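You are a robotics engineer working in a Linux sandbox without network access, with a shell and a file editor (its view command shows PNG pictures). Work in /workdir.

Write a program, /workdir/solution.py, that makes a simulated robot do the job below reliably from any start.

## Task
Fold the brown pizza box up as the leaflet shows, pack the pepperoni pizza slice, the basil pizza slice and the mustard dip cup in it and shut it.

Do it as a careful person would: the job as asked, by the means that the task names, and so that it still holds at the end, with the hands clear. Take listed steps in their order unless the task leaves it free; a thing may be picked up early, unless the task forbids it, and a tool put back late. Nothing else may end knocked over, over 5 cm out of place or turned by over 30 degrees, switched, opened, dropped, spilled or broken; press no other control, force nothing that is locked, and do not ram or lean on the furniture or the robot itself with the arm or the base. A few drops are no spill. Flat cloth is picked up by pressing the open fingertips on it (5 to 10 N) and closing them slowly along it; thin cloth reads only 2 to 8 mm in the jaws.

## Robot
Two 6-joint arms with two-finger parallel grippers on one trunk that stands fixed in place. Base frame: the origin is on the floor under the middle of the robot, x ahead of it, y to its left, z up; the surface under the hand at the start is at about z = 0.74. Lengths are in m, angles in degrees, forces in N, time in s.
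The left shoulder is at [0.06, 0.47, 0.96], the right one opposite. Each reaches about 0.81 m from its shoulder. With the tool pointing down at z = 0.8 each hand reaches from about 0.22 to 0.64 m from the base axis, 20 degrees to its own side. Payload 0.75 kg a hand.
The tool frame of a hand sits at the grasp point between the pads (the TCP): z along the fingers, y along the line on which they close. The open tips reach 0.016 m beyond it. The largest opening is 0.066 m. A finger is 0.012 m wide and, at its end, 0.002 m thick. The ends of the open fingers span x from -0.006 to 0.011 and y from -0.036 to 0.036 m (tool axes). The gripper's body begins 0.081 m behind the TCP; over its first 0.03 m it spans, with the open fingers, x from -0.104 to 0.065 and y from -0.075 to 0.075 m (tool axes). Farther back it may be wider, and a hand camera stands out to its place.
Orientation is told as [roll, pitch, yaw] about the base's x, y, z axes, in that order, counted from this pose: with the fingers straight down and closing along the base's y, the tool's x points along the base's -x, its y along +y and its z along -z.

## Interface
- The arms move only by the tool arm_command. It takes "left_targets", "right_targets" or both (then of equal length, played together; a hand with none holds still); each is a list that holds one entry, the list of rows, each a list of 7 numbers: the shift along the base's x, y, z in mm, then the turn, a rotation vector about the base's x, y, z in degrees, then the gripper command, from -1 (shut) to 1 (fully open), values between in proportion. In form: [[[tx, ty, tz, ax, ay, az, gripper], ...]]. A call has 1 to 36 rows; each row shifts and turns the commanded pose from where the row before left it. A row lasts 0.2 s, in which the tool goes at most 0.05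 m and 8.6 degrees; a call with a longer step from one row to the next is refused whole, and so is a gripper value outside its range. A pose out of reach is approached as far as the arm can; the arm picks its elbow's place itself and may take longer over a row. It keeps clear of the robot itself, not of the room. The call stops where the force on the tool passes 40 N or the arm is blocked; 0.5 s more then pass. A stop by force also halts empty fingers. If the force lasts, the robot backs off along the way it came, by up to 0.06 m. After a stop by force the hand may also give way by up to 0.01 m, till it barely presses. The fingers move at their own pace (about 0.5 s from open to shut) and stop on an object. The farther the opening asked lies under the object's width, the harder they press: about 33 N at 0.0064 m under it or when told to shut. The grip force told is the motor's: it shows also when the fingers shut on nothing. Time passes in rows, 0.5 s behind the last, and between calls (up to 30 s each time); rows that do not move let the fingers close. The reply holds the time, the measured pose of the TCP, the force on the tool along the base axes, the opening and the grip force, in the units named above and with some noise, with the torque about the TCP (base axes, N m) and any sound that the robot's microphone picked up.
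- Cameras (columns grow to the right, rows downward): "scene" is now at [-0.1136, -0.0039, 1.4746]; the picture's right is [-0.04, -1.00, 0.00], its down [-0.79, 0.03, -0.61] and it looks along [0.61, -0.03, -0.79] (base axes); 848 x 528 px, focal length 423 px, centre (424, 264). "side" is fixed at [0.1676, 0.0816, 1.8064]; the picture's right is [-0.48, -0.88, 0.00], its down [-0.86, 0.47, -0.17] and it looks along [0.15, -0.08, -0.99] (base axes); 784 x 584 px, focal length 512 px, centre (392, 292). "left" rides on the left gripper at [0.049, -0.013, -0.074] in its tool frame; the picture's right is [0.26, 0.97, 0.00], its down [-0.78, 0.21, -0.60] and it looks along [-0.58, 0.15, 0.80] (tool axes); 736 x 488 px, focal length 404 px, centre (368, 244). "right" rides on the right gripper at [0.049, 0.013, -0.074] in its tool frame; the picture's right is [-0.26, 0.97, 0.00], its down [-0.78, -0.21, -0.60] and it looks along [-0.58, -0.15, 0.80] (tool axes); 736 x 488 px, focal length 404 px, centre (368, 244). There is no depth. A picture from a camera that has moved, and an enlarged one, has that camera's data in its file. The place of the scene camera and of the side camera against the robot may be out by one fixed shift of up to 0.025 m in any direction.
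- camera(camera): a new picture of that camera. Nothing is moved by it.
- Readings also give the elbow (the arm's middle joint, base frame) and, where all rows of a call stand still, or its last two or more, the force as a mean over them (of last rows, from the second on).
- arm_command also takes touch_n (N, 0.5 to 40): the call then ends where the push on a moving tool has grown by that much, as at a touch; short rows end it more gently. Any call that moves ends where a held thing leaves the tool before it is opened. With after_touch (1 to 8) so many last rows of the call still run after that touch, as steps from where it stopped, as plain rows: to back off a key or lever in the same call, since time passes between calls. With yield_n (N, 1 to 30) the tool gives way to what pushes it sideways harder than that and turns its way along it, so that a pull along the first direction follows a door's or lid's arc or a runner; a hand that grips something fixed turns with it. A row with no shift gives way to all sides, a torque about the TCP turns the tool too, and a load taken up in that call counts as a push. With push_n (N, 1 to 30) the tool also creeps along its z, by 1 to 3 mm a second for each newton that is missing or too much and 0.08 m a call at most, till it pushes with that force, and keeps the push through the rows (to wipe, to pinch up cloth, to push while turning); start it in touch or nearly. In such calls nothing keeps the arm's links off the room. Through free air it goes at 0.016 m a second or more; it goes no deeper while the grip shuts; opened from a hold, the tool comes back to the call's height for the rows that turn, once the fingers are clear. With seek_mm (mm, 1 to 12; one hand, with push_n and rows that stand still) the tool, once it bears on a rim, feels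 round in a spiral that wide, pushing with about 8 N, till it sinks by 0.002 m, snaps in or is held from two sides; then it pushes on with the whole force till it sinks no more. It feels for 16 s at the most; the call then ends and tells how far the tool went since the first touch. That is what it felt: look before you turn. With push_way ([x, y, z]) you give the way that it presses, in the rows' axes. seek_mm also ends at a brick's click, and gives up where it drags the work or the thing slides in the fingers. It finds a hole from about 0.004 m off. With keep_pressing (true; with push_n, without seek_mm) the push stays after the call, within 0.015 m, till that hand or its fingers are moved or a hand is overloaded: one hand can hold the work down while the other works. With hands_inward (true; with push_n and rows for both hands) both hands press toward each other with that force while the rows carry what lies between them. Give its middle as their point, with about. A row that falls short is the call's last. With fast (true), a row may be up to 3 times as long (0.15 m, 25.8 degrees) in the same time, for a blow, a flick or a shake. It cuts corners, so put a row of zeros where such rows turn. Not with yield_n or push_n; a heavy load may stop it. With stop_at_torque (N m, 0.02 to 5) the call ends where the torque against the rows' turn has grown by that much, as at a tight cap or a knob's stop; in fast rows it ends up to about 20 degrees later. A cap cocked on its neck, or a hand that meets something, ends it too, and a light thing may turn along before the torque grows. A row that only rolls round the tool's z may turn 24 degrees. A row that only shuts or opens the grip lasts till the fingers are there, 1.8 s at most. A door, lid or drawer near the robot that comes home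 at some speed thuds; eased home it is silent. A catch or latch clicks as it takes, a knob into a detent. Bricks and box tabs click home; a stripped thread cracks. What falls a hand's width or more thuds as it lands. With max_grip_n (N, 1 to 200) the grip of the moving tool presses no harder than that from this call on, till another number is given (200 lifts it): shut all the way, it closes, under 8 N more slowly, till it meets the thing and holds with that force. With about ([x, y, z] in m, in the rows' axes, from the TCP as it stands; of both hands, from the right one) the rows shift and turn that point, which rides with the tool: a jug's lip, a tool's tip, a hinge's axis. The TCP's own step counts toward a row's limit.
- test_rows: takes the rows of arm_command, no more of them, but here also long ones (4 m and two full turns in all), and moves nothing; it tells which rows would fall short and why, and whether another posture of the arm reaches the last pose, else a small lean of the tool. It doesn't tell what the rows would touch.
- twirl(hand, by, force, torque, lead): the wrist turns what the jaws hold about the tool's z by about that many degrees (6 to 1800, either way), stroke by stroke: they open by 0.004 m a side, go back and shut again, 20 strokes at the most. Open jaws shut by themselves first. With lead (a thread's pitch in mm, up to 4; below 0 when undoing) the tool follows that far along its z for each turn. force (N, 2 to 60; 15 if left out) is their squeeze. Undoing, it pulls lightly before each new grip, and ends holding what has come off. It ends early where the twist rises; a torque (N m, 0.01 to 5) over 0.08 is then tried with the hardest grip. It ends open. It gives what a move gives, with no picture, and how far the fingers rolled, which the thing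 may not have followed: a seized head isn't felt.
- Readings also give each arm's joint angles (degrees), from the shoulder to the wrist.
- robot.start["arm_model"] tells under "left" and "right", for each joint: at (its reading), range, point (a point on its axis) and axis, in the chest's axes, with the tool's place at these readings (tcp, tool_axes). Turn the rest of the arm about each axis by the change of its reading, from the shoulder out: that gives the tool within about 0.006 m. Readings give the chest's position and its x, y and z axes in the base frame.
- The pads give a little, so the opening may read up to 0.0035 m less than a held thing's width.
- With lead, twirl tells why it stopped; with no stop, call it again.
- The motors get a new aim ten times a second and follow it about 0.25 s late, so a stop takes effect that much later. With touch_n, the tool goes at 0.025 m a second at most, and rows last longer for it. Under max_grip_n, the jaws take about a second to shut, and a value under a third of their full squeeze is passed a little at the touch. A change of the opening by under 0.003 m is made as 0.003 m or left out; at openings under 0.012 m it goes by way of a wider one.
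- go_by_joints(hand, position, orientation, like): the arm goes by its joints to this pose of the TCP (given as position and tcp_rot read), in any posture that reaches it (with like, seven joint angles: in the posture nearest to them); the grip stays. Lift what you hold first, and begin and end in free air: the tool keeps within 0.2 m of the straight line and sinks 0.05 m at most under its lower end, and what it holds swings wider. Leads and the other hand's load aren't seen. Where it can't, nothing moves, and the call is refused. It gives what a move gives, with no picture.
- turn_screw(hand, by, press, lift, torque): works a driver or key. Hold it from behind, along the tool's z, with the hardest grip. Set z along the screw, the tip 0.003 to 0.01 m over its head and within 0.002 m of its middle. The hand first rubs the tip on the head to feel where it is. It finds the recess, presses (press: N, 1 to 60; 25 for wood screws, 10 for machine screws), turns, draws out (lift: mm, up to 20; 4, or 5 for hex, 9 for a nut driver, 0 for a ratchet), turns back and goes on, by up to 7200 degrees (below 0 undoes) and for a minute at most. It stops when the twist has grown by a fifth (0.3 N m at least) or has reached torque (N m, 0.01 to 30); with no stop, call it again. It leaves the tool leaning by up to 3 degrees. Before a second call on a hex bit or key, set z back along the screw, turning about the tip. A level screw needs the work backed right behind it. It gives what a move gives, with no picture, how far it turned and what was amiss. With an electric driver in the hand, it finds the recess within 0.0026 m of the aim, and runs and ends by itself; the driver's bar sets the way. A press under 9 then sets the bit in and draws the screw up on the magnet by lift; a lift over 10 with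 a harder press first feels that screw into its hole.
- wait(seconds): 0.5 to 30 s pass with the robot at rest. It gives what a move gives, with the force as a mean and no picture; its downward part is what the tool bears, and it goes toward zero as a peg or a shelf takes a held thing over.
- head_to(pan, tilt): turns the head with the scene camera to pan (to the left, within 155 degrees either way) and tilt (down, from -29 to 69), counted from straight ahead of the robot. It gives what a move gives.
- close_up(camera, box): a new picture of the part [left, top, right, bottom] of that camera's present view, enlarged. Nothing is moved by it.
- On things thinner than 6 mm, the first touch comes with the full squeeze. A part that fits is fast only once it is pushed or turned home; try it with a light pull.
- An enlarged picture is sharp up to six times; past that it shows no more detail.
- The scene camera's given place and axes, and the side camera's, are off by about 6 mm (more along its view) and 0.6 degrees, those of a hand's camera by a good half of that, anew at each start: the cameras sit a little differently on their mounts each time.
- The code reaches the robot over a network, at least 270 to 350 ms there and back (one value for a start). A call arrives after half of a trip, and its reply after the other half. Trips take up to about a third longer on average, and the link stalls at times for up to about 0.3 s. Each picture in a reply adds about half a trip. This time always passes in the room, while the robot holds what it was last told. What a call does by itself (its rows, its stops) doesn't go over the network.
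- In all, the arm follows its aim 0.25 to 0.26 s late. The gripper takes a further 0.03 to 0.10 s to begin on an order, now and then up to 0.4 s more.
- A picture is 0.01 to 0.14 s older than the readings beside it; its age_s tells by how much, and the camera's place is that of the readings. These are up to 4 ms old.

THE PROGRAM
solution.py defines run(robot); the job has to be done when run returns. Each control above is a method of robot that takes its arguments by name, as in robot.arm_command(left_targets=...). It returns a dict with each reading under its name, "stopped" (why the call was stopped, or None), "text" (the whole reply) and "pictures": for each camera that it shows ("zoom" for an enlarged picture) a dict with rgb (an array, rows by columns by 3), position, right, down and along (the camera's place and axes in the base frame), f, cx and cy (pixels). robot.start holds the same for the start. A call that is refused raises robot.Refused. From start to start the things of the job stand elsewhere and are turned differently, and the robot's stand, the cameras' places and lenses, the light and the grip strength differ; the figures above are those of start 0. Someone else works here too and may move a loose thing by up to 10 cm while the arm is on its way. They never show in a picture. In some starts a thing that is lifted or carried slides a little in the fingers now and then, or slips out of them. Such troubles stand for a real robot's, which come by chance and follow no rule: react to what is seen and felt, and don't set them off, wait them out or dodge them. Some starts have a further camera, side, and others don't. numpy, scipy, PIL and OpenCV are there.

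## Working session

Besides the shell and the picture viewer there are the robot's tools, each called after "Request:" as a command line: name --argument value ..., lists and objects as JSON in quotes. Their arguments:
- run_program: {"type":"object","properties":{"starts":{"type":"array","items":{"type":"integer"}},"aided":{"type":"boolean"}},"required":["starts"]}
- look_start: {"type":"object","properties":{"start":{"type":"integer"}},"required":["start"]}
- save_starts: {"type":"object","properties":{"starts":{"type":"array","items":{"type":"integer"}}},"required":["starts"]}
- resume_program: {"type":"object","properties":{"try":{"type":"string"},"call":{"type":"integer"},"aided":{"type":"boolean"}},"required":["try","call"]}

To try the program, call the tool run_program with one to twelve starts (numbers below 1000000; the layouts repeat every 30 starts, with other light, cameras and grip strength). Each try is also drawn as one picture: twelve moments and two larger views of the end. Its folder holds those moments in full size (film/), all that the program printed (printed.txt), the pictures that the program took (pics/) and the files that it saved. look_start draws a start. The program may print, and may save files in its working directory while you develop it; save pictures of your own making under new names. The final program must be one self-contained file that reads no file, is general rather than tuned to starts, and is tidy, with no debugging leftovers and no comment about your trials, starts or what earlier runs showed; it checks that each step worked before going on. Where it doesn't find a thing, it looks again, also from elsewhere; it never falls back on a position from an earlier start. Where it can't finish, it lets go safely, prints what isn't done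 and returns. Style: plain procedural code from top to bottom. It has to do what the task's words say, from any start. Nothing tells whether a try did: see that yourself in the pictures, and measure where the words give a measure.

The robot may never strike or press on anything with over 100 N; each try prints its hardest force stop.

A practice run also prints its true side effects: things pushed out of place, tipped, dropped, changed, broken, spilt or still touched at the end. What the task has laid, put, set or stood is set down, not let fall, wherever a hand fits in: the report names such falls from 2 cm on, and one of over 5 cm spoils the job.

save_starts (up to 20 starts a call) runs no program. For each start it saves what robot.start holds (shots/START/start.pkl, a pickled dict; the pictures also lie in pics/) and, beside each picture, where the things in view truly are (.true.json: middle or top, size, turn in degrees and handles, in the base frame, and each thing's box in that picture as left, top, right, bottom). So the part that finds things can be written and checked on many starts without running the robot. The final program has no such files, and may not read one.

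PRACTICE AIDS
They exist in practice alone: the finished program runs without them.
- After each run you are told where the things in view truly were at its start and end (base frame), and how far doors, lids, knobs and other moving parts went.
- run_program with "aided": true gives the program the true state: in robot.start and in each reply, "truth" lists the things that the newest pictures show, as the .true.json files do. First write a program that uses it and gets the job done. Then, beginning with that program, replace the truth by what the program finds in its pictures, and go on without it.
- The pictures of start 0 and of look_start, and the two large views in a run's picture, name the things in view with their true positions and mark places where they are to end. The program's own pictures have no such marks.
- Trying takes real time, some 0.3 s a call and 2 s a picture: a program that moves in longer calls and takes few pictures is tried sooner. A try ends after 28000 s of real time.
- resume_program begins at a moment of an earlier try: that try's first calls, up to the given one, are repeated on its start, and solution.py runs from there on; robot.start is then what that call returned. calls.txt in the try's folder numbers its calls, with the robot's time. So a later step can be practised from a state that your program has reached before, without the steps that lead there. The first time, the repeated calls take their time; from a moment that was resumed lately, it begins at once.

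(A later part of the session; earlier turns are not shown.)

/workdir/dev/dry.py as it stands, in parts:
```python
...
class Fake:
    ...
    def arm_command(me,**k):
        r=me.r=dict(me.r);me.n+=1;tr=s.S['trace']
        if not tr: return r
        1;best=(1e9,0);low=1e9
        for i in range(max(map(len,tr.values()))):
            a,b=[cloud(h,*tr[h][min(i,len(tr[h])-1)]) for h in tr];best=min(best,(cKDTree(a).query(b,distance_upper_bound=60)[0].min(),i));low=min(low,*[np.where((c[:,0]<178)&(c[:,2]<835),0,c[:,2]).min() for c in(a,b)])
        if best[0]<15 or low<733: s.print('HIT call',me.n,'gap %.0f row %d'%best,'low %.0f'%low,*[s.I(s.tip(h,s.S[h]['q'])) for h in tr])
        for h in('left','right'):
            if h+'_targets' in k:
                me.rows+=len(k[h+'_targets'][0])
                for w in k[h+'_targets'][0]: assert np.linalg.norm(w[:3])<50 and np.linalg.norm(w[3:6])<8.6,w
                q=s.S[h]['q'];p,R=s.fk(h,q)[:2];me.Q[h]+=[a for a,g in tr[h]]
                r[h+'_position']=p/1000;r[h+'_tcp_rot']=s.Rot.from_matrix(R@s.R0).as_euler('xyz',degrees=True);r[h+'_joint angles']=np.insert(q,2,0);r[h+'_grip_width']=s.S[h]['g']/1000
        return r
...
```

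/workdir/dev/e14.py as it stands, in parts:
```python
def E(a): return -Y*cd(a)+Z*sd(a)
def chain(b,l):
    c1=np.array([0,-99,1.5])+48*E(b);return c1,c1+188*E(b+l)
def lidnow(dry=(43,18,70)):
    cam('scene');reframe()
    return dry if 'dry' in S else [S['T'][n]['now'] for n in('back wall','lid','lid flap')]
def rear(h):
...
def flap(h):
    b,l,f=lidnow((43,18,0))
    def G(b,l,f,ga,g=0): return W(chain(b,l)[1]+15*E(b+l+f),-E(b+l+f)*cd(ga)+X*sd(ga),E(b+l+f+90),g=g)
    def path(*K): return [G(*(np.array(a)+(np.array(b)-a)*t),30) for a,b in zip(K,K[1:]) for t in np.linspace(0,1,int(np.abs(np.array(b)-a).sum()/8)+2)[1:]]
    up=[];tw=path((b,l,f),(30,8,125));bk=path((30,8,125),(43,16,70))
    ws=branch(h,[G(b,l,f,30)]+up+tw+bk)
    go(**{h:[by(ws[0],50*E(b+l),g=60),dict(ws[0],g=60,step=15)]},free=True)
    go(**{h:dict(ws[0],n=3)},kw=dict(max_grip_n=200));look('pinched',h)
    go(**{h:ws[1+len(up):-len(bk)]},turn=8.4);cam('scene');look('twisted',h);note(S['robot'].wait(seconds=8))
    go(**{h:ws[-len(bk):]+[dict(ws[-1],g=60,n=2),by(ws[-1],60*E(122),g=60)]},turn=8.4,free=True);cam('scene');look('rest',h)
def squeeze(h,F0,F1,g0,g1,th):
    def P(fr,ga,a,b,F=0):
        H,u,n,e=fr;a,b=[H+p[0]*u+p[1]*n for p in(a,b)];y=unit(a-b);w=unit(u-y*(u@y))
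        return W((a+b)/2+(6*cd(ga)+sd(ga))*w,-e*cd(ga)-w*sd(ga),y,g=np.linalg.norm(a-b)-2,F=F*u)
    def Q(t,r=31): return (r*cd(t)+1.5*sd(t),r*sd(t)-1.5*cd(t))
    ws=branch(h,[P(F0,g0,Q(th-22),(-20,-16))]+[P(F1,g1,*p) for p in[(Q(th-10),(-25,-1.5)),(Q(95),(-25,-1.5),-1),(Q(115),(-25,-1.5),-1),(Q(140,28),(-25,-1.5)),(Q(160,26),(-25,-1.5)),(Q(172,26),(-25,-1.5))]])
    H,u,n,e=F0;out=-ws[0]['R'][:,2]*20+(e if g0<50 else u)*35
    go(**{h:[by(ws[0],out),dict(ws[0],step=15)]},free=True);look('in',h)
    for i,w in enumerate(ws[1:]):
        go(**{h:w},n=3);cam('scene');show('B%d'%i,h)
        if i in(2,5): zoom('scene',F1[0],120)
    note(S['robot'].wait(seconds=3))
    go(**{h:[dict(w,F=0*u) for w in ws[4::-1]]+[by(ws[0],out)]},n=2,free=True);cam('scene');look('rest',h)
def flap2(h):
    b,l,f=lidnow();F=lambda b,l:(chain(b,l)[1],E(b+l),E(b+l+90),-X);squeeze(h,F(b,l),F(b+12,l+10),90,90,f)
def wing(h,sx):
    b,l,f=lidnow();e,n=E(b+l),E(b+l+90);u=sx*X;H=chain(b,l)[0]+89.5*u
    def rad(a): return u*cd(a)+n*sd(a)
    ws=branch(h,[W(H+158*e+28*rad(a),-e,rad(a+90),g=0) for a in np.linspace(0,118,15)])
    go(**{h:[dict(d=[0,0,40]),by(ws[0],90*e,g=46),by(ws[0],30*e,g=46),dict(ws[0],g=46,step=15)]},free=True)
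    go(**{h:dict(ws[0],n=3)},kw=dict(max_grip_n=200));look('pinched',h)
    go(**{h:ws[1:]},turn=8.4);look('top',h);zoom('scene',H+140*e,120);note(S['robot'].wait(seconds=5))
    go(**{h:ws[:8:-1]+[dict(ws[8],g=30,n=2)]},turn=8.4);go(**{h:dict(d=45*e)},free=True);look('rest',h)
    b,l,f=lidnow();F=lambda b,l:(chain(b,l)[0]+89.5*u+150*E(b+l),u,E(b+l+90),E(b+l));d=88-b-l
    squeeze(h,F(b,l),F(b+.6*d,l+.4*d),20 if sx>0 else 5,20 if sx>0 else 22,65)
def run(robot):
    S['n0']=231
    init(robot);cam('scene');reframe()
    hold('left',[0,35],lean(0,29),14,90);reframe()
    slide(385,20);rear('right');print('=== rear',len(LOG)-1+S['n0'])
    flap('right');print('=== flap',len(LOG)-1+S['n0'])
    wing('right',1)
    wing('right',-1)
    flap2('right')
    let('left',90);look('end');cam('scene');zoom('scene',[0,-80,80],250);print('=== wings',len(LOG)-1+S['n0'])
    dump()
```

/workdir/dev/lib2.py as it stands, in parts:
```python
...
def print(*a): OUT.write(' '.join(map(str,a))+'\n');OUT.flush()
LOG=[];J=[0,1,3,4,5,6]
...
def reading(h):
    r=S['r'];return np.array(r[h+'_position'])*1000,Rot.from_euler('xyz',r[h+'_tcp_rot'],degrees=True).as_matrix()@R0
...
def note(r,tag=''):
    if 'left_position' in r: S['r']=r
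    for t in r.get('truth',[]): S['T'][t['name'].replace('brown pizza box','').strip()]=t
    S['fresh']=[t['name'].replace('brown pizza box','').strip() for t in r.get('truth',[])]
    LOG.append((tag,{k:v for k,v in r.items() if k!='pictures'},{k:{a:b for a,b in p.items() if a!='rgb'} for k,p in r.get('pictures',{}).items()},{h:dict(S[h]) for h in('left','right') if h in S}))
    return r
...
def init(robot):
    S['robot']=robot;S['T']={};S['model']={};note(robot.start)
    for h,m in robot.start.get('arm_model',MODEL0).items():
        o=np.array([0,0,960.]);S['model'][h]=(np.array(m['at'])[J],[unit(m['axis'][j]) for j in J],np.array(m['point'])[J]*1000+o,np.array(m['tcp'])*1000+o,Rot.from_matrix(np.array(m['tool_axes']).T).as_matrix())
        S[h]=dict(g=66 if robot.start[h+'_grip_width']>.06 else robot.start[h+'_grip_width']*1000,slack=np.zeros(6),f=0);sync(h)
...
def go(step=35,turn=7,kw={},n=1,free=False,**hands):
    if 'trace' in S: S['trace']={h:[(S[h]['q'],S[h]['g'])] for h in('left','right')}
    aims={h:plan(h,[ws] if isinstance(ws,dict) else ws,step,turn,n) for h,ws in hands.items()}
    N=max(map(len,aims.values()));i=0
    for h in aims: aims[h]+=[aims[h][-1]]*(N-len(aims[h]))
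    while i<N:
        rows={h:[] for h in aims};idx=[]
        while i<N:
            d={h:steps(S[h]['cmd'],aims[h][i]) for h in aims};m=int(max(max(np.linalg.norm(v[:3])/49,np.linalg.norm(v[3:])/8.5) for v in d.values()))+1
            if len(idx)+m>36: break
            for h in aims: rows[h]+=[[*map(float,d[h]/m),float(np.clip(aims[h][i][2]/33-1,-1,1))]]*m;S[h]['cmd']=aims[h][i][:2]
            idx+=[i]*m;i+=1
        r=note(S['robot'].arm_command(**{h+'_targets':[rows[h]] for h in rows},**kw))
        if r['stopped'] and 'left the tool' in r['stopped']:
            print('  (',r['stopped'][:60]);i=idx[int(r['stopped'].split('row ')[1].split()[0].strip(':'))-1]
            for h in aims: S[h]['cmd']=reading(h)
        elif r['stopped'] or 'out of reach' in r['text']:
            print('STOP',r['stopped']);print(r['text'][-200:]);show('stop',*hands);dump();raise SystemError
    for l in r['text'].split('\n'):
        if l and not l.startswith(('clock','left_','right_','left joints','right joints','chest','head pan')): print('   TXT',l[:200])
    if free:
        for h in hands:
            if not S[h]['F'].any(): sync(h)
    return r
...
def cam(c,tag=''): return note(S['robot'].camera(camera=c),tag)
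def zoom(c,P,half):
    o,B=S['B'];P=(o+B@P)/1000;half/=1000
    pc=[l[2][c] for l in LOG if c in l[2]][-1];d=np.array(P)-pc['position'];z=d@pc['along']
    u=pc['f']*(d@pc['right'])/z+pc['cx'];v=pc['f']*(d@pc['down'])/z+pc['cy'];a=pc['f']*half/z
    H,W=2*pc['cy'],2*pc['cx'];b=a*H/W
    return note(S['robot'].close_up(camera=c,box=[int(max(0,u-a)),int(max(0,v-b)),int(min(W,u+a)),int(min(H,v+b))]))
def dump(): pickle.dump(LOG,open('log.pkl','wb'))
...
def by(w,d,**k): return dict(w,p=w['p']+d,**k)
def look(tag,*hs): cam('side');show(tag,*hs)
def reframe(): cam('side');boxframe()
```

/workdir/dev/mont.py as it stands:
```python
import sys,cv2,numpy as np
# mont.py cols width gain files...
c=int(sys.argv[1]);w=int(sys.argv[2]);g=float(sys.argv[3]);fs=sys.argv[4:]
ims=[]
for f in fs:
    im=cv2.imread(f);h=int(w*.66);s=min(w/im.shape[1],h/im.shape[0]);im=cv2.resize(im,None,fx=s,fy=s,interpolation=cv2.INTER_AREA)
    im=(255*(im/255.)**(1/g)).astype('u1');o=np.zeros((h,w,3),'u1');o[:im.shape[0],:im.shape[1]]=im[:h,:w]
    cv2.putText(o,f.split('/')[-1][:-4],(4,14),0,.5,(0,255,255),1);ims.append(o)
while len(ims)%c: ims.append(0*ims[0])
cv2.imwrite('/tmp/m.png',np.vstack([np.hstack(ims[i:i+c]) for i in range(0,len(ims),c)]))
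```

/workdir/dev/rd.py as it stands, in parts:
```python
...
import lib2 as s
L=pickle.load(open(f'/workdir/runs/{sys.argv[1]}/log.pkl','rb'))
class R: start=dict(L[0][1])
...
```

```bash
cd /workdir && ./o
```

```text
held #236 l [ 2.6 33.3  6. ] lag(3 -2 1) F(-2 5 20) w66 bw=31 fw=89 iw=90 lbe=86 lfe=90 ls=90 l=10 lf=1 rbe=87 rs=89 wt=89 box(0 0 1) 0 t0
at [379.  15. 740.]
slid #239 l [ 3.5 39.4  6.4] lag(-2 -1 1) F(3 -3 9) w66 bw=30 l=9 rbe=86 box(0 0 1) -0 t0
up #243 r [  0.9  40.4 211.9] lag(1 5 1) F(-6 -10 2) w30 bw=90 lbe=90 l=37 lf=26 box(1 4 1) 1 t0
rest #247 r [  -3.8 -277.7  255.9] lag(0 0 0) F(-0 1 -3) w30 bw=41 lbe=86 l=17 lf=13 rbe=87 box(2 4 1) 1 t0
=== rear 247
pinched #252 r [  -0.5 -238.8  207.5] lag(-0 0 1) F(1 1 -1) w2  box(-1 -0 1) 0 t0
twisted #255 r [  -0.  -271.6  148.8] lag(-0 3 3) F(-1 -1 -0) w2 l=13 lf=121 box(-1 -0 1) 0 t0
rest #259 r [   0.5 -189.1  259.8] lag(0 0 0) F(-1 -4 0) w60 l=16 lf=72 box(-1 -0 1) 0 t0
=== flap 259
pinched #264 r [ 117.7 -220.2  165.4] lag(0 1 -1) F(3 1 0) w2  box(0 0 1) 0 t0
top #266 r [  86.5 -219.   176.9] lag(10 -19 -2) F(7 -4 5) w10 bw=64 lbe=88 llw=77 l=-21 lf=64 box(-1 -2 5) -1 t2
rest #271 r [ 100.9 -221.8  217.1] lag(0 0 0) F(0 1 -3) w30 bw=34 lbe=86 llw=44 l?=-24 lf=72 box(-4 -0 1) -3 t0
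STOP stopped in row 21 (right hand): the force on the tool passed its limit at 54 N (the readings are from after the stop); the commanded pose is now the measured one
]
stops so far: 1, the hardest at 54 N
stopped in row 21 (right hand): the force on the tool passed its limit at 54 N (the readings are from after the stop); the commanded pose is now the measured one
stop #274 r [ 106.7 -332.8   94.9] lag(12 -46 43) F(-1 0 3) w55  box(0 0 1) 0 t0
    ~~^^^^^^^^^^^^^^^^^^^^^^^^^^^^^^^^^^^^^^^^^^^^^^^^^^^^^
  File "solution.py", line 104, in go
    print('STOP',r['stopped']);print(r['text'][-200:]);show('stop',*hands);dump();raise SystemError
                                                                                  ^^^^^^^^^^^^^^^^^
SystemError
```

```bash
cd /workdir && cat > dev/mkres.py <<'E'
import sys,pickle,base64,glob,zlib
# mkres.py RUN CALL N0 : code that restores the motion state at that call
d=glob.glob(f'/workdir/runs/{sys.argv[1]}_*')[0];L=pickle.load(open(d+'/log.pkl','rb'));i=int(sys.argv[2])-int(sys.argv[3])
T={}
for l in L[:i+1]:
    for t in l[1].get('truth',[]): T[t['name'].replace('brown pizza box','').strip()]=t
r=[l[1] for l in L[:i+1] if 'left_position' in l[1]][-1];r={k:v for k,v in r.items() if k not in('truth','text')}
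def plain(v):
    import numpy as np
    if isinstance(v,np.ndarray): return 'np.array(%r)'%v.tolist()
    if isinstance(v,dict): return '{'+','.join('%r:%s'%(k,plain(x)) for k,x in v.items())+'}'
    if isinstance(v,tuple): return '('+','.join(map(plain,v))+',)'
    if isinstance(v,np.generic): return repr(v.item())
    return repr(v)
print('def restore():\n    S["n0"]=%s\n    if "dry" not in S: S["T"]={**%r,**S["T"]}\n    S.update(%s)'%(sys.argv[2],T,plain(L[i][3])))
E
python3 - <<'E'
s=open('dev/e14.py').read()
s=s[:s.index("def run")]+'''def run(robot):
    init(robot);restore();cam('scene');reframe();S.update(hold='left',N=14)
    wing('right',1);print('=== wing',len(LOG)-1+S['n0'])
    wing('right',-1);print('=== wing',len(LOG)-1+S['n0'])
    flap('right');print('=== flap',len(LOG)-1+S['n0'])
    flap2('right');print('=== flap',len(LOG)-1+S['n0'])
    cam('scene');zoom('scene',[0,-80,80],250)
    dump()
'''
s=s.replace("(30,8,125)","(30,8,120)")
open('dev/e14.py','w').write(s)
E
sed -n '245,250p' runs/046_start0/calls.txt | cut -c1-150; (cat dev/lib2.py dev/c1.py dev/e14.py; python3 dev/mkres.py 046 247 231) > solution.py; python3 dev/dry.py 0 379 15
```

```text
245 427.0 s arm_command
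246 427.3 s camera
247 427.8 s camera
248 428.3 s camera
249 428.7 s camera
250 431.5 s arm_command
right [   3.4  -24.    30.7  -51.5   21.1 -170. ] [ 66.3  51.9 134.7  95.2 116.9 152. ]
110 calls 477 rows
```

Request:
resume_program --try "046_start0" --call 247 --aided true

```text
start 0: the program crashed; ended at 577 s after 86 calls; force stops 0; side effects: none; picture: runs/047_start0/film.png
truly, at the start (base frame, m): brown pizza box middle [0.387, 0.065, 0.741], turned 176.0 degrees; pepperoni pizza slice middle [0.351, 0.388, 0.75], turned -86.0 degrees; brown pizza box inside top [0.386, 0.063, 0.743], turned 176.0 degrees; basil pizza slice middle [0.444, 0.413, 0.75], turned 85.0 degrees; mustard dip cup middle [0.506, -0.392, 0.754], turned 157.0 degrees; brown pizza box right back ear middle [0.259, -0.049, 0.741], turned to 0.0 degrees (shut 90.0, open 0.0); brown pizza box back wall middle [0.377, -0.058, 0.741], turned to -0.0 degrees (shut 90.0, open 0.0); brown pizza box right lid wing middle [0.26, -0.171, 0.741], turned to 0.0 degrees (shut 90.0, open 0.0); brown pizza box right side middle [0.269, 0.074, 0.741], turned to 0.0 degrees (shut 90.0, open 0.0); brown pizza box lid middle [0.368, -0.176, 0.741], turned to 0.0 degrees (shut 90.0, open 0.0); brown pizza box left back ear middle [0.495, -0.067, 0.741], turned to 0.0 degrees (shut 90.0, open 0.0); brown pizza box inner wall middle [0.4, 0.242, 0.741], turned to 0.0 degrees (shut 90.0, open 0.0); brown pizza box wall top middle [0.398, 0.215, 0.741], turned to -0.0 degrees (shut 90.0, open 0.0); brown pizza box front wall middle [0.396, 0.188, 0.741], turned to -0.0 degrees (shut 90.0, open 0.0); brown pizza box left lid wing middle [0.476, -0.188, 0.741], turned to 0.0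 degrees (shut 90.0, open 0.0); brown pizza box lid flap middle [0.359, -0.289, 0.741], turned to 0.0 degrees (shut 90.0, open 0.0)
truly, at the end (base frame, m): brown pizza box middle [0.402, 0.029, 0.741], turned 177.0 degrees; pepperoni pizza slice middle [0.351, 0.388, 0.75], turned -86.0 degrees; brown pizza box inside top [0.401, 0.027, 0.743], turned 177.0 degrees; basil pizza slice middle [0.444, 0.413, 0.75], turned 85.0 degrees; mustard dip cup middle [0.506, -0.392, 0.754], turned 157.0 degrees; brown pizza box lid flap middle [0.389, -0.206, 0.941], turned to 68.0 degrees (shut 90.0, open 0.0); brown pizza box inner wall middle [0.407, 0.121, 0.766], turned to 90.2 degrees (shut 90.0, open 0.0); brown pizza box front wall middle [0.407, 0.128, 0.766], turned to 89.4 degrees (shut 90.0, open 0.0); brown pizza box wall top middle [0.407, 0.125, 0.79], turned to 88.9 degrees (shut 90.0, open 0.0); brown pizza box right side middle [0.307, 0.034, 0.766], turned to 89.1 degrees (shut 90.0, open 0.0); brown pizza box left front ear middle [0.472, 0.121, 0.766], turned to 89.6 degrees (shut 90.0, open 0.0); brown pizza box left side middle [0.496, 0.024, 0.766], turned to 89.7 degrees (shut 90.0, open 0.0); brown pizza box right back ear middle [0.329, -0.065, 0.766], turned to 86.4 degrees (shut 90.0, open 0.0); brown pizza box lid middle [0.391, -0.162, 0.848], turned to 17.5 degrees (shut 90.0, open 0.0); brown pizza box back wall middle [0.395, -0.089, 0.756], turned to 37.4 degrees (shut 90.0, open 0.0); brown pizza box left back ear middle [0.463, -0.072, 0.766], turned to 86.2 degrees (shut 90.0, open 0.0)
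truly, parts that move: brown pizza box right back ear turns from 90 (shut) to 0 (open) degrees: 0 at the start, 0 to 87.6 on the way, 86.4 at the end; brown pizza box back wall turns from 90 (shut) to 0 (open) degrees: -0 at the start, -0 to 90.5 on the way, 37.4 at the end; brown pizza box right lid wing turns from 90 (shut) to 0 (open) degrees: 0 at the start, -0.2 to 162.2 on the way, 94.4 at the end; brown pizza box right side turns from 90 (shut) to 0 (open) degrees: 0 at the start, 0 to 89.2 on the way, 89.1 at the end; brown pizza box lid turns from 90 (shut) to 0 (open) degrees: 0 at the start, 0 to 36.8 on the way, 17.5 at the end; brown pizza box left back ear turns from 90 (shut) to 0 (open) degrees: 0 at the start, 0 to 90 on the way, 86.2 at the end; brown pizza box inner wall turns from 90 (shut) to 0 (open) degrees: 0 at the start, 0 to 90.2 on the way, 90.2 at the end; brown pizza box wall top turns from 90 (shut) to 0 (open) degrees: -0 at the start, -0 to 89 on the way, 88.9 at the end
Traceback (most recent call last):
  File "solution.py", line 278, in run
    flap2('right');print('=== flap',len(LOG)-1+S['n0'])
    ~~~~~^^^^^^^^^
  File "solution.py", line 262, in flap2
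    b,l,f=lidnow();F=lambda b,l:(chain(b,l)[1],E(b+l),E(b+l+90),-X);squeeze(h,F(b,l),F(b+12,l+10),90,90,f)
                                                                    ~~~~~~~^^^^^^^^^^^^^^^^^^^^^^^^^^^^^^^
  File "solution.py", line 255, in squeeze
    go(**{h:[by(ws[0],out),dict(ws[0],step=15)]},free=True);look('in',h)
    ~~^^^^^^^^^^^^^^^^^^^^^^^^^^^^^^^^^^^^^^^^^^^^^^^^^^^^^
  File "solution.py", line 104, in go
    print('STOP',r['stopped']);print(r['text'][-200:]);show('stop',*hands);dump();raise SystemError
                                                                                  ^^^^^^^^^^^^^^^^^
SystemError
```

```bash
cd /workdir && ./o
```

```text
pinched #254 r [ 117.5 -218.7  166.6] lag(0 -0 -1) F(-4 -1 1) w2 bw?=41 fw=89 iw=90 lbe=86 lfe=90 ls=90 l=17 lf=13 rbe=87 rs=89 wt=89 box(0 0 1) 0 t0
top #256 r [  78.  -199.1  178.9] lag(2 -2 -1) F(7 3 -1) w2 llw=115 lf=-17 box(-1 -0 1) 0 t0
rest #261 r [  99.4 -220.6  218.7] lag(0 0 0) F(-0 0 -3) w30 bw=42 llw=67 l?=16 lf=-3 box(-1 -0 1) 0 t0
in #265 r [  97.7 -218.6  158.7] lag(0 0 0) F(2 -1 2) w54 l=14 box(-1 -0 1) -1 t0
B0 #267 r [  86.8 -119.5  194.4] lag(-3 2 1) F(-6 -4 -1) w48 bw=30 box(-1 -0 1) -1 t0
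B1 #269 r [  76.5 -113.2  193.8] lag(-5 4 0) F(-6 -5 -1) w38  box(-1 -0 1) -1 t0
B2 #271 r [  71.4 -113.8  194.1] lag(-5 3 1) F(-6 -6 -1) w31  box(-1 -0 1) -1 t0
B3 #274 r [  71.1 -119.8  195.1] lag(-1 1 2) F(-5 -5 -2) w20  box(-1 -0 1) -1 t0
B4 #276 r [  69.3 -123.3  194.8] lag(-2 1 2) F(-2 -1 -1) w9  box(-1 -0 1) -1 t0
REACH right 4 [  37.9   58.7   17.7   14.3  118.8 -139.4] [  70.2 -125.9  193.1]
B5 #278 r [  65.3 -128.   189. ] lag(-1 1 -2) F(5 4 0) w4  box(-1 -0 1) -1 t0
rest #283 r [  98.1 -248.   202.3] lag(0 0 0) F(1 -1 -2) w55 rbe=86 box(-1 -0 1) -1 t0
=== wing 283
pinched #288 r [-116.5 -254.1  137.4] lag(1 1 3) F(1 -1 -2) w2 l=12 box(0 0 1) -0 t0
top #290 r [ -78.2 -237.8  152. ] lag(-2 1 0) F(-4 -4 2) w2 l=18 lf=-24 rlw=114 box(0 0 1) -0 t0
rest #295 r [-100.3 -267.7  185.8] lag(0 0 0) F(-1 1 -2) w30 l=12 lf=-10 rlw=67 box(0 0 1) -0 t0
in #299 r [ -95.4 -257.2  120.8] lag(0 0 0) F(-2 -1 2) w55  box(0 0 1) 0 t0
B0 #301 r [ -89.1 -123.5  191.7] lag(0 0 -0) F(1 0 -2) w49 bw=62 lbe=88 l=26 lf=-9 box(2 1 1) 1 t0
B1 #303 r [ -83.1 -117.4  191.2] lag(-2 1 -1) F(-3 -3 0) w38 rlw=82 box(2 1 1) 1 t0
B2 #305 r [ -81.1 -116.   191.2] lag(-5 3 -1) F(-5 -3 -0) w31 l=27 rlw=97 box(2 0 2) 1 t0
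  ( stopped in row 3 (right hand): the held thing left the tool;
B3 #309 r [ -76.7 -119.4  192. ] lag(-4 3 -0) F(-3 -2 -0) w18 bw=63 rlw=120 box(4 0 2) 2 t0
B4 #311 r [ -72.3 -122.9  195.7] lag(-1 3 4) F(-2 -4 -2) w8 bw=64 l=24 rlw=141 box(5 0 3) 3 t1
B5 #313 r [ -70.1 -125.   196.2] lag(0 3 4) F(-2 -4 -1) w6 rbe=88 rlw=162 box(8 2 2) 2 t1
rest #318 r [ -94.6 -294.2  165.6] lag(0 0 0) F(-1 -0 -2) w55 bw=40 lbe=86 rbe=87 rlw=94 box(22 14 1) -1 t0
=== wing 318
pinched #323 r [  -0.1 -226.   215.8] lag(-0 -0 1) F(0 0 -4) w2 bw=46 l=18 box(1 -2 2) 0 t0
twisted #326 r [   2.  -274.9  150.6] lag(2 -0 4) F(-1 -4 1) w2 lf=115 rbe=86 box(0 -3 2) 0 t0
rest #330 r [  -0.2 -189.9  259.7] lag(0 0 0) F(-2 -4 -0) w60 bw=37 lf=68 box(1 -3 1) 0 t0
=== flap 330
REACH right 0 [  7.3  23.3 127.1 276.  -78.8 -59. ] [   0.  -244.8  187.2]
STOP None
ees)
right joints allow a turn about the tool's z of: [220.0, -170.0]
chest position: [-0.0001, -0.0, 0.96]
chest axes: [[1.0, 0.0, 0.0], [0.0, 1.0, 0.0], [0.0, 0.0, 1.0]]
head pan, tilt: [-2.4, 52.4]
stop #333 r [  -2.1 -244.2  235.6] lag(-2 1 48) F(3 4 -0) w57  box(0 0 1) -0 t0
    ~~^^^^^^^^^^^^^^^^^^^^^^^^^^^^^^^^^^^^^^^^^^^^^^^^^^^^^
  File "solution.py", line 104, in go
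    print('STOP',r['stopped']);print(r['text'][-200:]);show('stop',*hands);dump();raise SystemError
                                                                                  ^^^^^^^^^^^^^^^^^
SystemError
```

```bash
cd /workdir && ls runs/047_start0/pics/*zoom.png; python3 dev/mont.py 3 620 1.4 $(ls runs/047_start0/pics/*zoom.png) $(ls runs/047_start0/pics/*scene.png | tail -1)  $(ls runs/047_start0/pics/*side.png | tail -2)
```

```text
runs/047_start0/pics/301_zoom.png
runs/047_start0/pics/317_zoom.png
runs/047_start0/pics/324_zoom.png
runs/047_start0/pics/336_zoom.png
runs/047_start0/pics/352_zoom.png
runs/047_start0/pics/360_zoom.png
```

View /tmp/m.png

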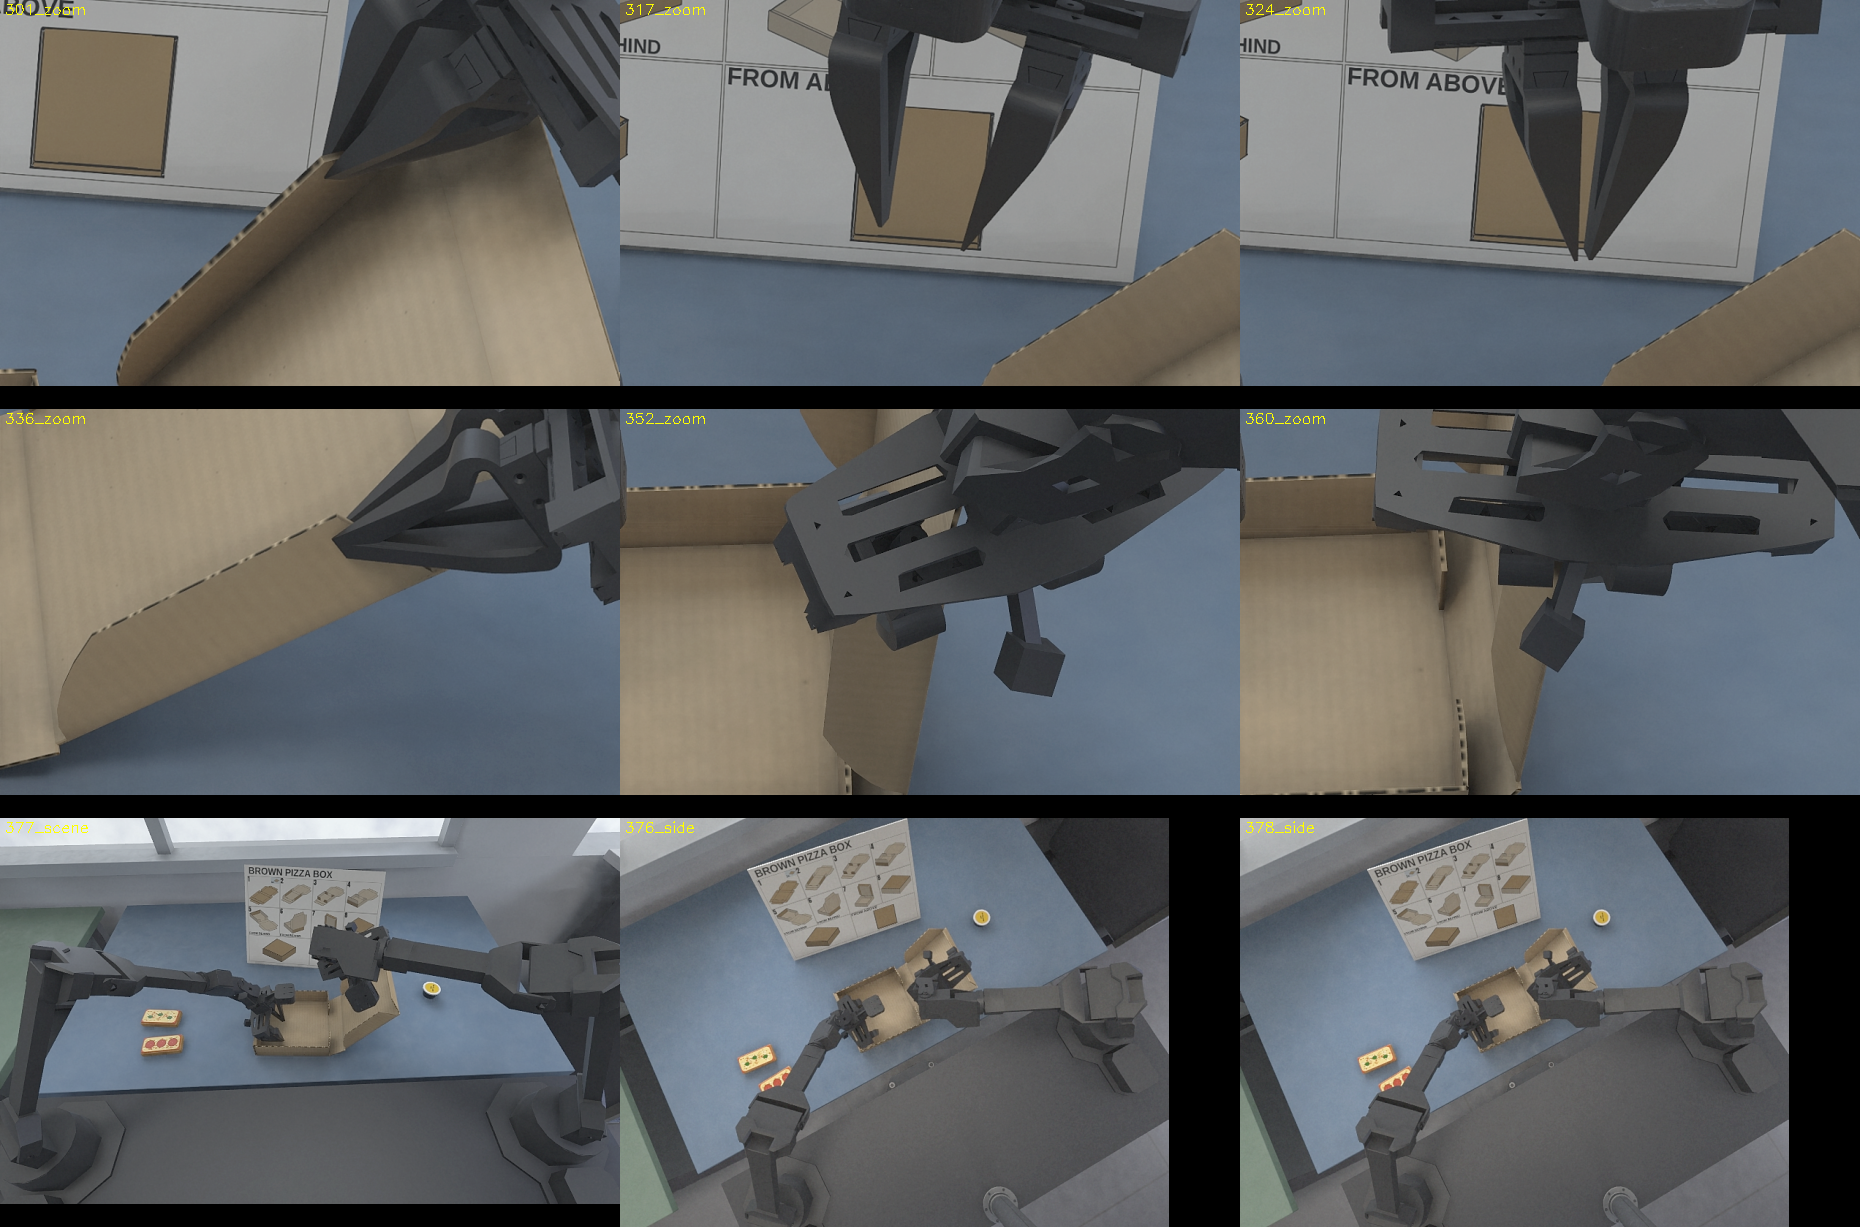

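```bash
cd /workdir && cat > dev/th.py <<'E'
import sys,pickle,glob
d=glob.glob(f'/workdir/runs/{sys.argv[1]}_*')[0];L=pickle.load(open(d+'/log.pkl','rb'));n0,a,b=map(int,sys.argv[2:5]);keys=sys.argv[5:]
for i,l in enumerate(L):
    if a<=i+n0<=b:
        T={''.join(w[0] for w in t['name'].replace('brown pizza box','').split()):t for t in l[1].get('truth',[])}
        print(i+n0,l[1].get('clock'),list(l[2]),*[f"{k}={T[k]['now']}" for k in keys if k in T])
E
python3 dev/th.py 047 247 248 286 bw l lf llw; python3 dev/mont.py 3 620 1.4 $(ls runs/047_start0/pics/*.png | sed -n '9,17p')
```

```text
248 None ['scene'] bw=41.3 l=16.8 lf=13.1
249 None ['side'] bw=41.3 l=16.8 lf=13.1
250 None ['scene'] bw=41.3 l=16.8 lf=13.1
251 None ['side'] bw=41.3 l=16.8 lf=13.1
252 432.6 [] l=16.8 lf=13.1 llw=-0.0
253 434.1 [] l=17.0 lf=13.1 llw=-0.1
254 None ['side'] l=17.0 lf=13.1 llw=-0.1
255 441.0 [] l=16.9 lf=-17.1 llw=114.9
256 None ['side'] l=16.9 lf=-17.1 llw=115.0
257 None ['zoom'] l=16.8 lf=-17.1 llw=115.0
258 447.7 [] l=16.0 lf=-17.1 llw=115.5
259 451.3 [] l=15.8 lf=-3.2 llw=67.2
260 452.5 [] bw=41.9 lf=-3.2 llw=67.2
261 None ['side'] bw=41.9 lf=-3.2 llw=67.2
262 None ['scene'] bw=41.9 lf=-3.2 llw=67.2
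263 None ['side'] bw=41.9 lf=-3.2 llw=67.2
264 457.9 [] l=14.1 lf=-3.1 llw=67.1
265 None ['side'] l=14.0 lf=-3.1 llw=67.1
266 461.3 [] bw=29.6 l=13.9 llw=67.1
267 None ['scene'] bw=29.6 l=13.9 llw=67.1
268 463.4 [] bw=29.6 l=13.9 llw=67.1
269 None ['scene'] bw=29.6 l=13.9 llw=67.1
270 465.3 [] bw=29.6 l=13.9 llw=67.1
271 None ['scene'] bw=29.6 l=13.9 llw=67.1
272 None ['zoom'] bw=29.6 l=13.9 llw=67.1
273 467.6 [] bw=29.6 l=13.9 llw=67.1
274 None ['scene'] bw=29.6 l=13.9 llw=67.1
275 469.5 [] bw=29.6 l=13.9 llw=67.1
276 None ['scene'] bw=29.6 l=13.9 llw=67.1
277 471.4 [] bw=29.6 l=13.9 llw=67.1
278 None ['scene'] bw=29.6 l=13.9 llw=67.1
279 None ['zoom'] bw=29.6 l=13.9 llw=67.1
280 476.1 [] bw=29.6 l=13.9 llw=67.1
281 481.1 [] bw=29.6 lf=-3.0 llw=67.1
282 None ['scene'] bw=29.6 lf=-3.0 llw=67.1
283 None ['side'] bw=29.6 lf=-3.0 llw=67.1
284 None ['scene'] bw=29.6 lf=-3.0 llw=67.1
285 None ['side'] bw=29.6 lf=-3.0 llw=67.1
286 489.0 [] l=13.9 lf=-3.0
```

View /tmp/m.png

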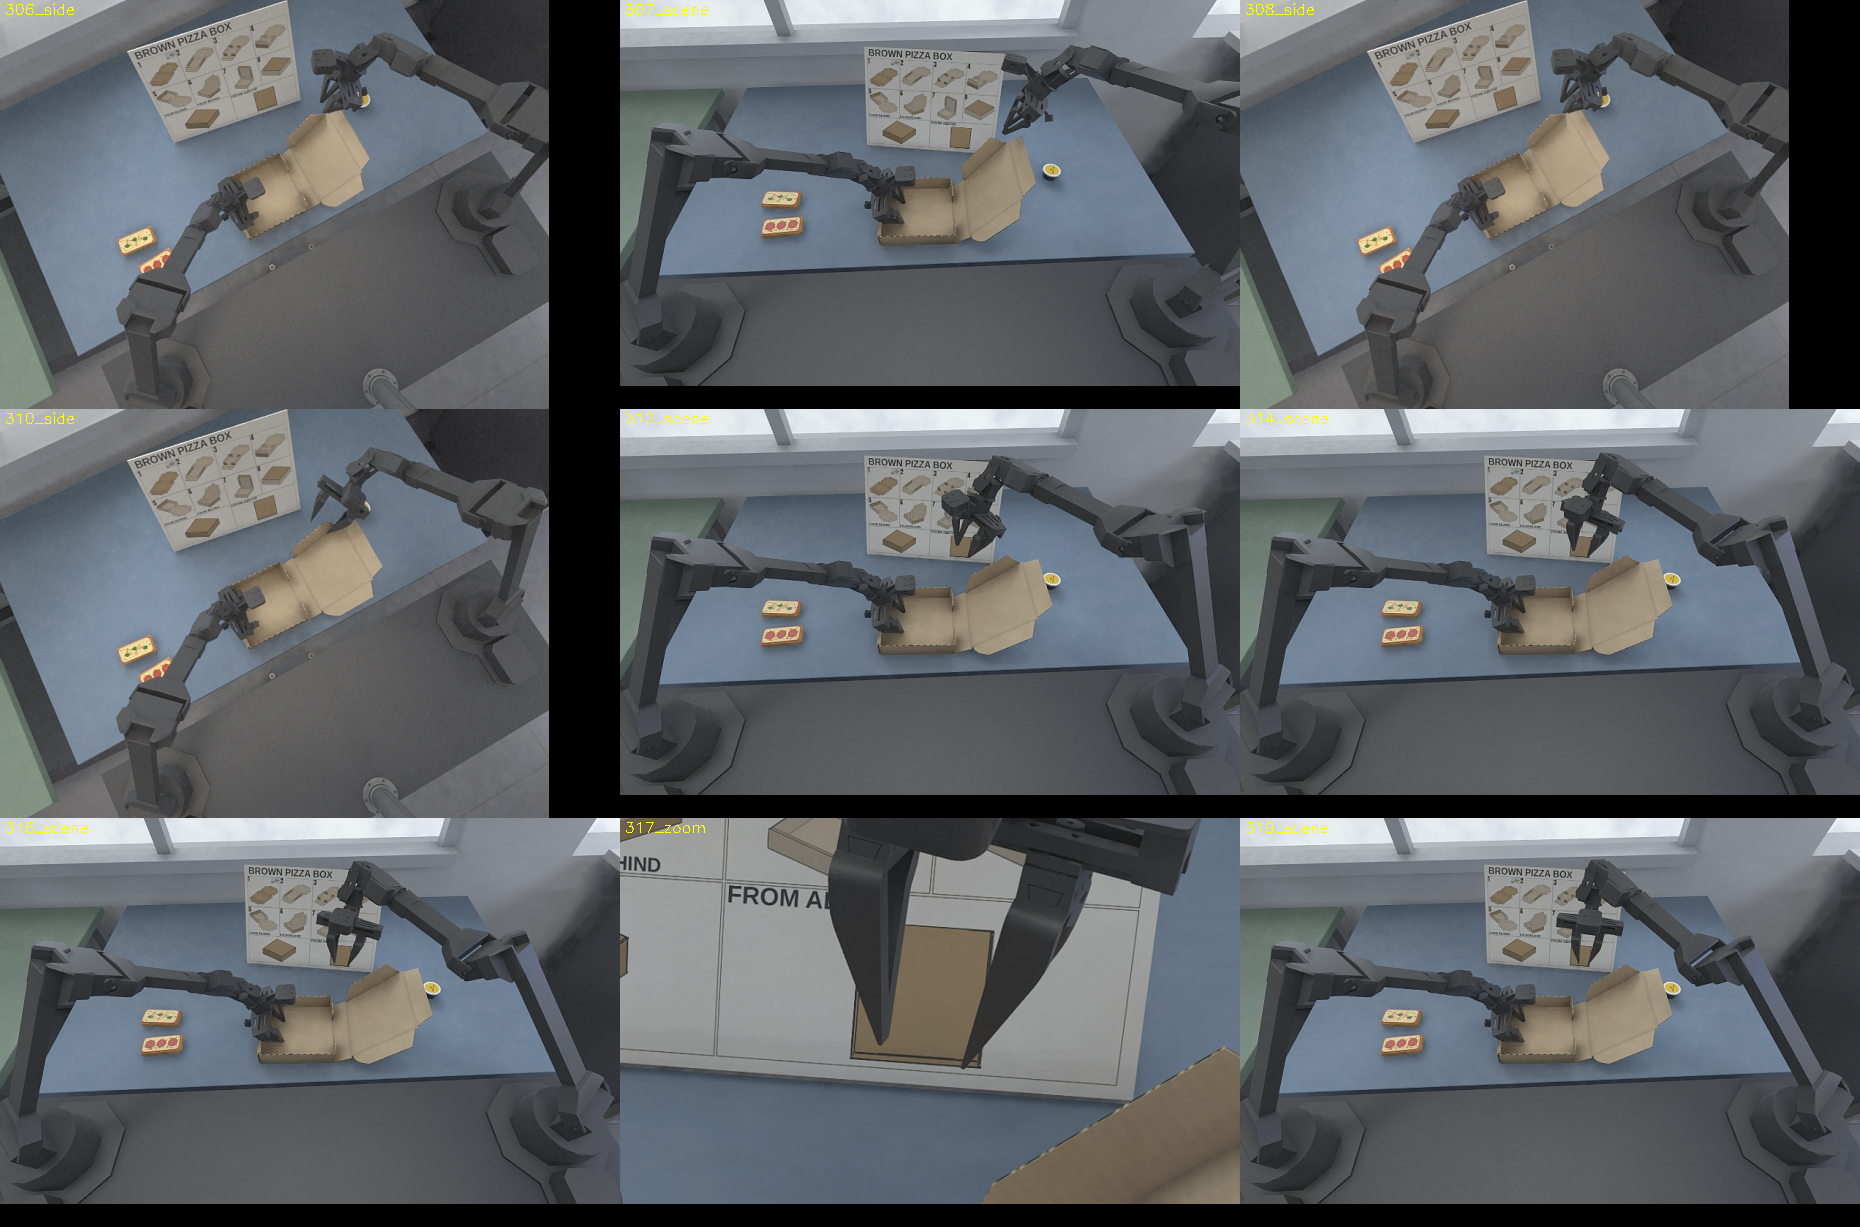

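```bash
cd /workdir && python3 - <<'E'
import pickle,numpy as np
L=pickle.load(open('runs/047_start0/log.pkl','rb'))
for i,l in enumerate(L):
    r=l[1]
    if 'left_position' in r and 300<=i+247<=322: print(i+247,np.round(np.array(r['left_position'])*1000,1),r['left_ft_force'],r['stopped'])
s=open('dev/lib2.py').read()
s=s.replace("""            for h in aims: S[h]['cmd']=reading(h)
""","""            for h in('left','right'):
                if h not in aims and S[h]['F'].any(): aims[h]=[(*S[h]['cmd'],S[h]['g'])]*N
                S[h]['cmd']=reading(h)
""")
open('dev/lib2.py','w').write(s)
E
```

```text
300 [380.   62.9 757.7] [0.0, 1.3, 12.3] None
302 [380.   62.9 757.7] [-0.2, 1.1, 10.3] None
304 [380.1  62.8 757.7] [1.9, -1.5, 10.0] None
307 [380.4  62.5 758. ] [-0.8, 2.2, 5.3] stopped in row 3 (right hand): the held thing left the tool; the commanded pose is now the measured one
308 [381.   62.4 758.1] [1.1, -1.5, 1.7] None
310 [381.5  62.1 758.6] [1.5, -0.4, 2.1] None
312 [381.8  62.4 758.8] [1.4, -1.3, 0.8] None
315 [381.9  62.5 759. ] [0.7, -0.5, 0.7] None
316 [381.4  62.8 758.6] [-0.2, -0.6, -0.9] None
321 [381.   62.6 758.3] [0.8, -0.2, 0.2] None
322 [380.9  62.6 758.3] [-0.5, 0.4, -0.1] None
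```

```bash
cd /workdir && python3 - <<'E'
s=open('dev/e14.py').read()
s=s.replace("""H,u,n,e=F0;out=-ws[0]['R'][:,2]*20+(e if g0<50 else u)*35
    go(**{h:[by(ws[0],out),dict(ws[0],step=15)]},free=True)""","""H,u,n,e=F0;out=(e*100+u*15 if g0<50 else u*60+n*10)
    go(**{h:[by(ws[0],out),by(ws[0],out*.4),dict(ws[0],step=15)]},free=True)""")
s=s.replace("go(**{h:dict(d=45*e)},free=True);look('rest',h)","go(**{h:dict(d=95*e)},free=True);look('rest',h)")
s=s.replace("F=lambda b,l:(chain(b,l)[1],E(b+l),E(b+l+90),-X);squeeze(h,F(b,l),F(b+12,l+10),90,90,f)","F=lambda b,l:(chain(b,l)[1]+10*X,E(b+l),E(b+l+90),X);d=80-b-l;squeeze(h,F(b,l),F(b+.6*d,l+.4*d),55,70,f)")
s=s.replace("go(**{h:[dict(d=[0,0,40]),by(ws[0],90*e,g=46)","go(**{h:[by(ws[0],110*e,g=46)")
s=s.replace("go(**{h:[by(ws[0],50*E(b+l),g=60),dict(ws[0],g=60,step=15)]},free=True)","go(**{h:[by(ws[0],70*E(b+l),g=60),dict(ws[0],g=60,step=15)]},free=True)")
s=s.replace("by(ws[-1],60*E(122),g=60)","by(ws[-1],60*E(122),g=60),dict(d=[0,-40,30])").replace("d=88-b-l","d=(88 if sx<0 else 75)-b-l")
s=s.replace("""def lidnow(dry=(43,18,70)):
    cam('scene');reframe()
""","""def lidnow(dry=(43,18,70)):
    cam('scene');f=S['fresh'];reframe();print('lid',[(S['T'][n]['now'],n in f+S['fresh']) for n in('back wall','lid','lid flap')])
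""")
open('dev/e14.py','w').write(s)
E
(cat dev/lib2.py dev/c1.py dev/e14.py; python3 dev/mkres.py 046 247 231) > solution.py; python3 dev/dry.py 0 379 15
```

```text
REACH right 0 [ 28.3  32.9  58.3  23.2 124.4  14. ] [  10.  -247.6  259.2]
right [   7.8  -26.2   54.4  -51.8   21.4 -152.5] [ 66.3  37.  134.7  73.8 126.2  86.3]
106 calls 333 rows
```

Request:
resume_program --try "046_start0" --call 247 --aided true

```text
start 0: the program crashed; ended at 575 s after 87 calls; force stops 0; side effects: pizza box is still touched; picture: runs/048_start0/film.png
truly, at the start (base frame, m): brown pizza box middle [0.387, 0.065, 0.741], turned 176.0 degrees; pepperoni pizza slice middle [0.351, 0.388, 0.75], turned -86.0 degrees; brown pizza box inside top [0.386, 0.063, 0.743], turned 176.0 degrees; basil pizza slice middle [0.444, 0.413, 0.75], turned 85.0 degrees; mustard dip cup middle [0.506, -0.392, 0.754], turned 157.0 degrees; brown pizza box right back ear middle [0.259, -0.049, 0.741], turned to 0.0 degrees (shut 90.0, open 0.0); brown pizza box back wall middle [0.377, -0.058, 0.741], turned to -0.0 degrees (shut 90.0, open 0.0); brown pizza box right lid wing middle [0.26, -0.171, 0.741], turned to 0.0 degrees (shut 90.0, open 0.0); brown pizza box right side middle [0.269, 0.074, 0.741], turned to 0.0 degrees (shut 90.0, open 0.0); brown pizza box lid middle [0.368, -0.176, 0.741], turned to 0.0 degrees (shut 90.0, open 0.0); brown pizza box left back ear middle [0.495, -0.067, 0.741], turned to 0.0 degrees (shut 90.0, open 0.0); brown pizza box inner wall middle [0.4, 0.242, 0.741], turned to 0.0 degrees (shut 90.0, open 0.0); brown pizza box wall top middle [0.398, 0.215, 0.741], turned to -0.0 degrees (shut 90.0, open 0.0); brown pizza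 box front wall middle [0.396, 0.188, 0.741], turned to -0.0 degrees (shut 90.0, open 0.0); brown pizza box left lid wing middle [0.476, -0.188, 0.741], turned to 0.0 degrees (shut 90.0, open 0.0); brown pizza box lid flap middle [0.359, -0.289, 0.741], turned to 0.0 degrees (shut 90.0, open 0.0)
truly, at the end (base frame, m): brown pizza box middle [0.389, 0.025, 0.741], turned -176.0 degrees; pepperoni pizza slice middle [0.351, 0.388, 0.75], turned -86.0 degrees; brown pizza box inside top [0.389, 0.024, 0.743], turned -176.0 degrees; basil pizza slice middle [0.444, 0.413, 0.75], turned 85.0 degrees; mustard dip cup middle [0.506, -0.392, 0.754], turned 157.0 degrees; brown pizza box inner wall middle [0.382, 0.117, 0.766], turned to 90.2 degrees (shut 90.0, open 0.0); brown pizza box front wall middle [0.382, 0.124, 0.766], turned to 89.4 degrees (shut 90.0, open 0.0); brown pizza box wall top middle [0.382, 0.121, 0.79], turned to 88.9 degrees (shut 90.0, open 0.0); brown pizza box lid flap middle [0.406, -0.202, 0.946], turned to 68.9 degrees (shut 90.0, open 0.0); brown pizza box right side middle [0.295, 0.018, 0.766], turned to 89.1 degrees (shut 90.0, open 0.0); brown pizza box left side middle [0.483, 0.032, 0.766], turned to 89.7 degrees (shut 90.0, open 0.0); brown pizza box right back ear middle [0.329, -0.077, 0.766], turned to 86.5 degrees (shut 90.0, open 0.0); brown pizza box left back ear middle [0.463, -0.067, 0.766], turned to 86.3 degrees (shut 90.0, open 0.0); brown pizza box back wall middle [0.398, -0.092, 0.757], turned to 40.8 degrees (shut 90.0, open 0.0); brown pizza box lid middle [0.403, -0.162, 0.851], turned to 15.6 degrees (shut 90.0, open 0.0); brown pizza box left lid wing middle [0.494, -0.141, 0.864], turned to 81.8 degrees (shut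 90.0, open 0.0)
truly, parts that move: brown pizza box right back ear turns from 90 (shut) to 0 (open) degrees: 0 at the start, 0 to 87.8 on the way, 86.5 at the end; brown pizza box back wall turns from 90 (shut) to 0 (open) degrees: -0 at the start, -0 to 73 on the way, 40.8 at the end; brown pizza box right lid wing turns from 90 (shut) to 0 (open) degrees: 0 at the start, 0 to 115.7 on the way, 67.3 at the end; brown pizza box right side turns from 90 (shut) to 0 (open) degrees: 0 at the start, 0 to 89.2 on the way, 89.1 at the end; brown pizza box lid turns from 90 (shut) to 0 (open) degrees: 0 at the start, 0 to 24.4 on the way, 15.6 at the end; brown pizza box left back ear turns from 90 (shut) to 0 (open) degrees: 0 at the start, 0 to 88.5 on the way, 86.3 at the end; brown pizza box inner wall turns from 90 (shut) to 0 (open) degrees: 0 at the start, 0 to 90.2 on the way, 90.2 at the end; brown pizza box wall top turns from 90 (shut) to 0 (open) degrees: -0 at the start, -0 to 89 on the way, 88.9 at the end
Traceback (most recent call last):
  File "solution.py", line 280, in run
    flap2('right');print('=== flap',len(LOG)-1+S['n0'])
    ~~~~~^^^^^^^^^
  File "solution.py", line 264, in flap2
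    b,l,f=lidnow();F=lambda b,l:(chain(b,l)[1]+10*X,E(b+l),E(b+l+90),X);d=80-b-l;squeeze(h,F(b,l),F(b+.6*d,l+.4*d),55,70,f)
                                                                                 ~~~~~~~^^^^^^^^^^^^^^^^^^^^^^^^^^^^^^^^^^^
  File "solution.py", line 257, in squeeze
    go(**{h:[by(ws[0],out),by(ws[0],out*.4),dict(ws[0],step=15)]},free=True);look('in',h)
    ~~^^^^^^^^^^^^^^^^^^^^^^^^^^^^^^^^^^^^^^^^^^^^^^^^^^^^^^^^^^^^^^^^^^^^^^
  File "solution.py", line 106, in go
    print('STOP',r['stopped']);print(r['text'][-200:]);show('stop',*hands);dump();raise SystemError
                                                                                  ^^^^^^^^^^^^^^^^^
SystemError
```

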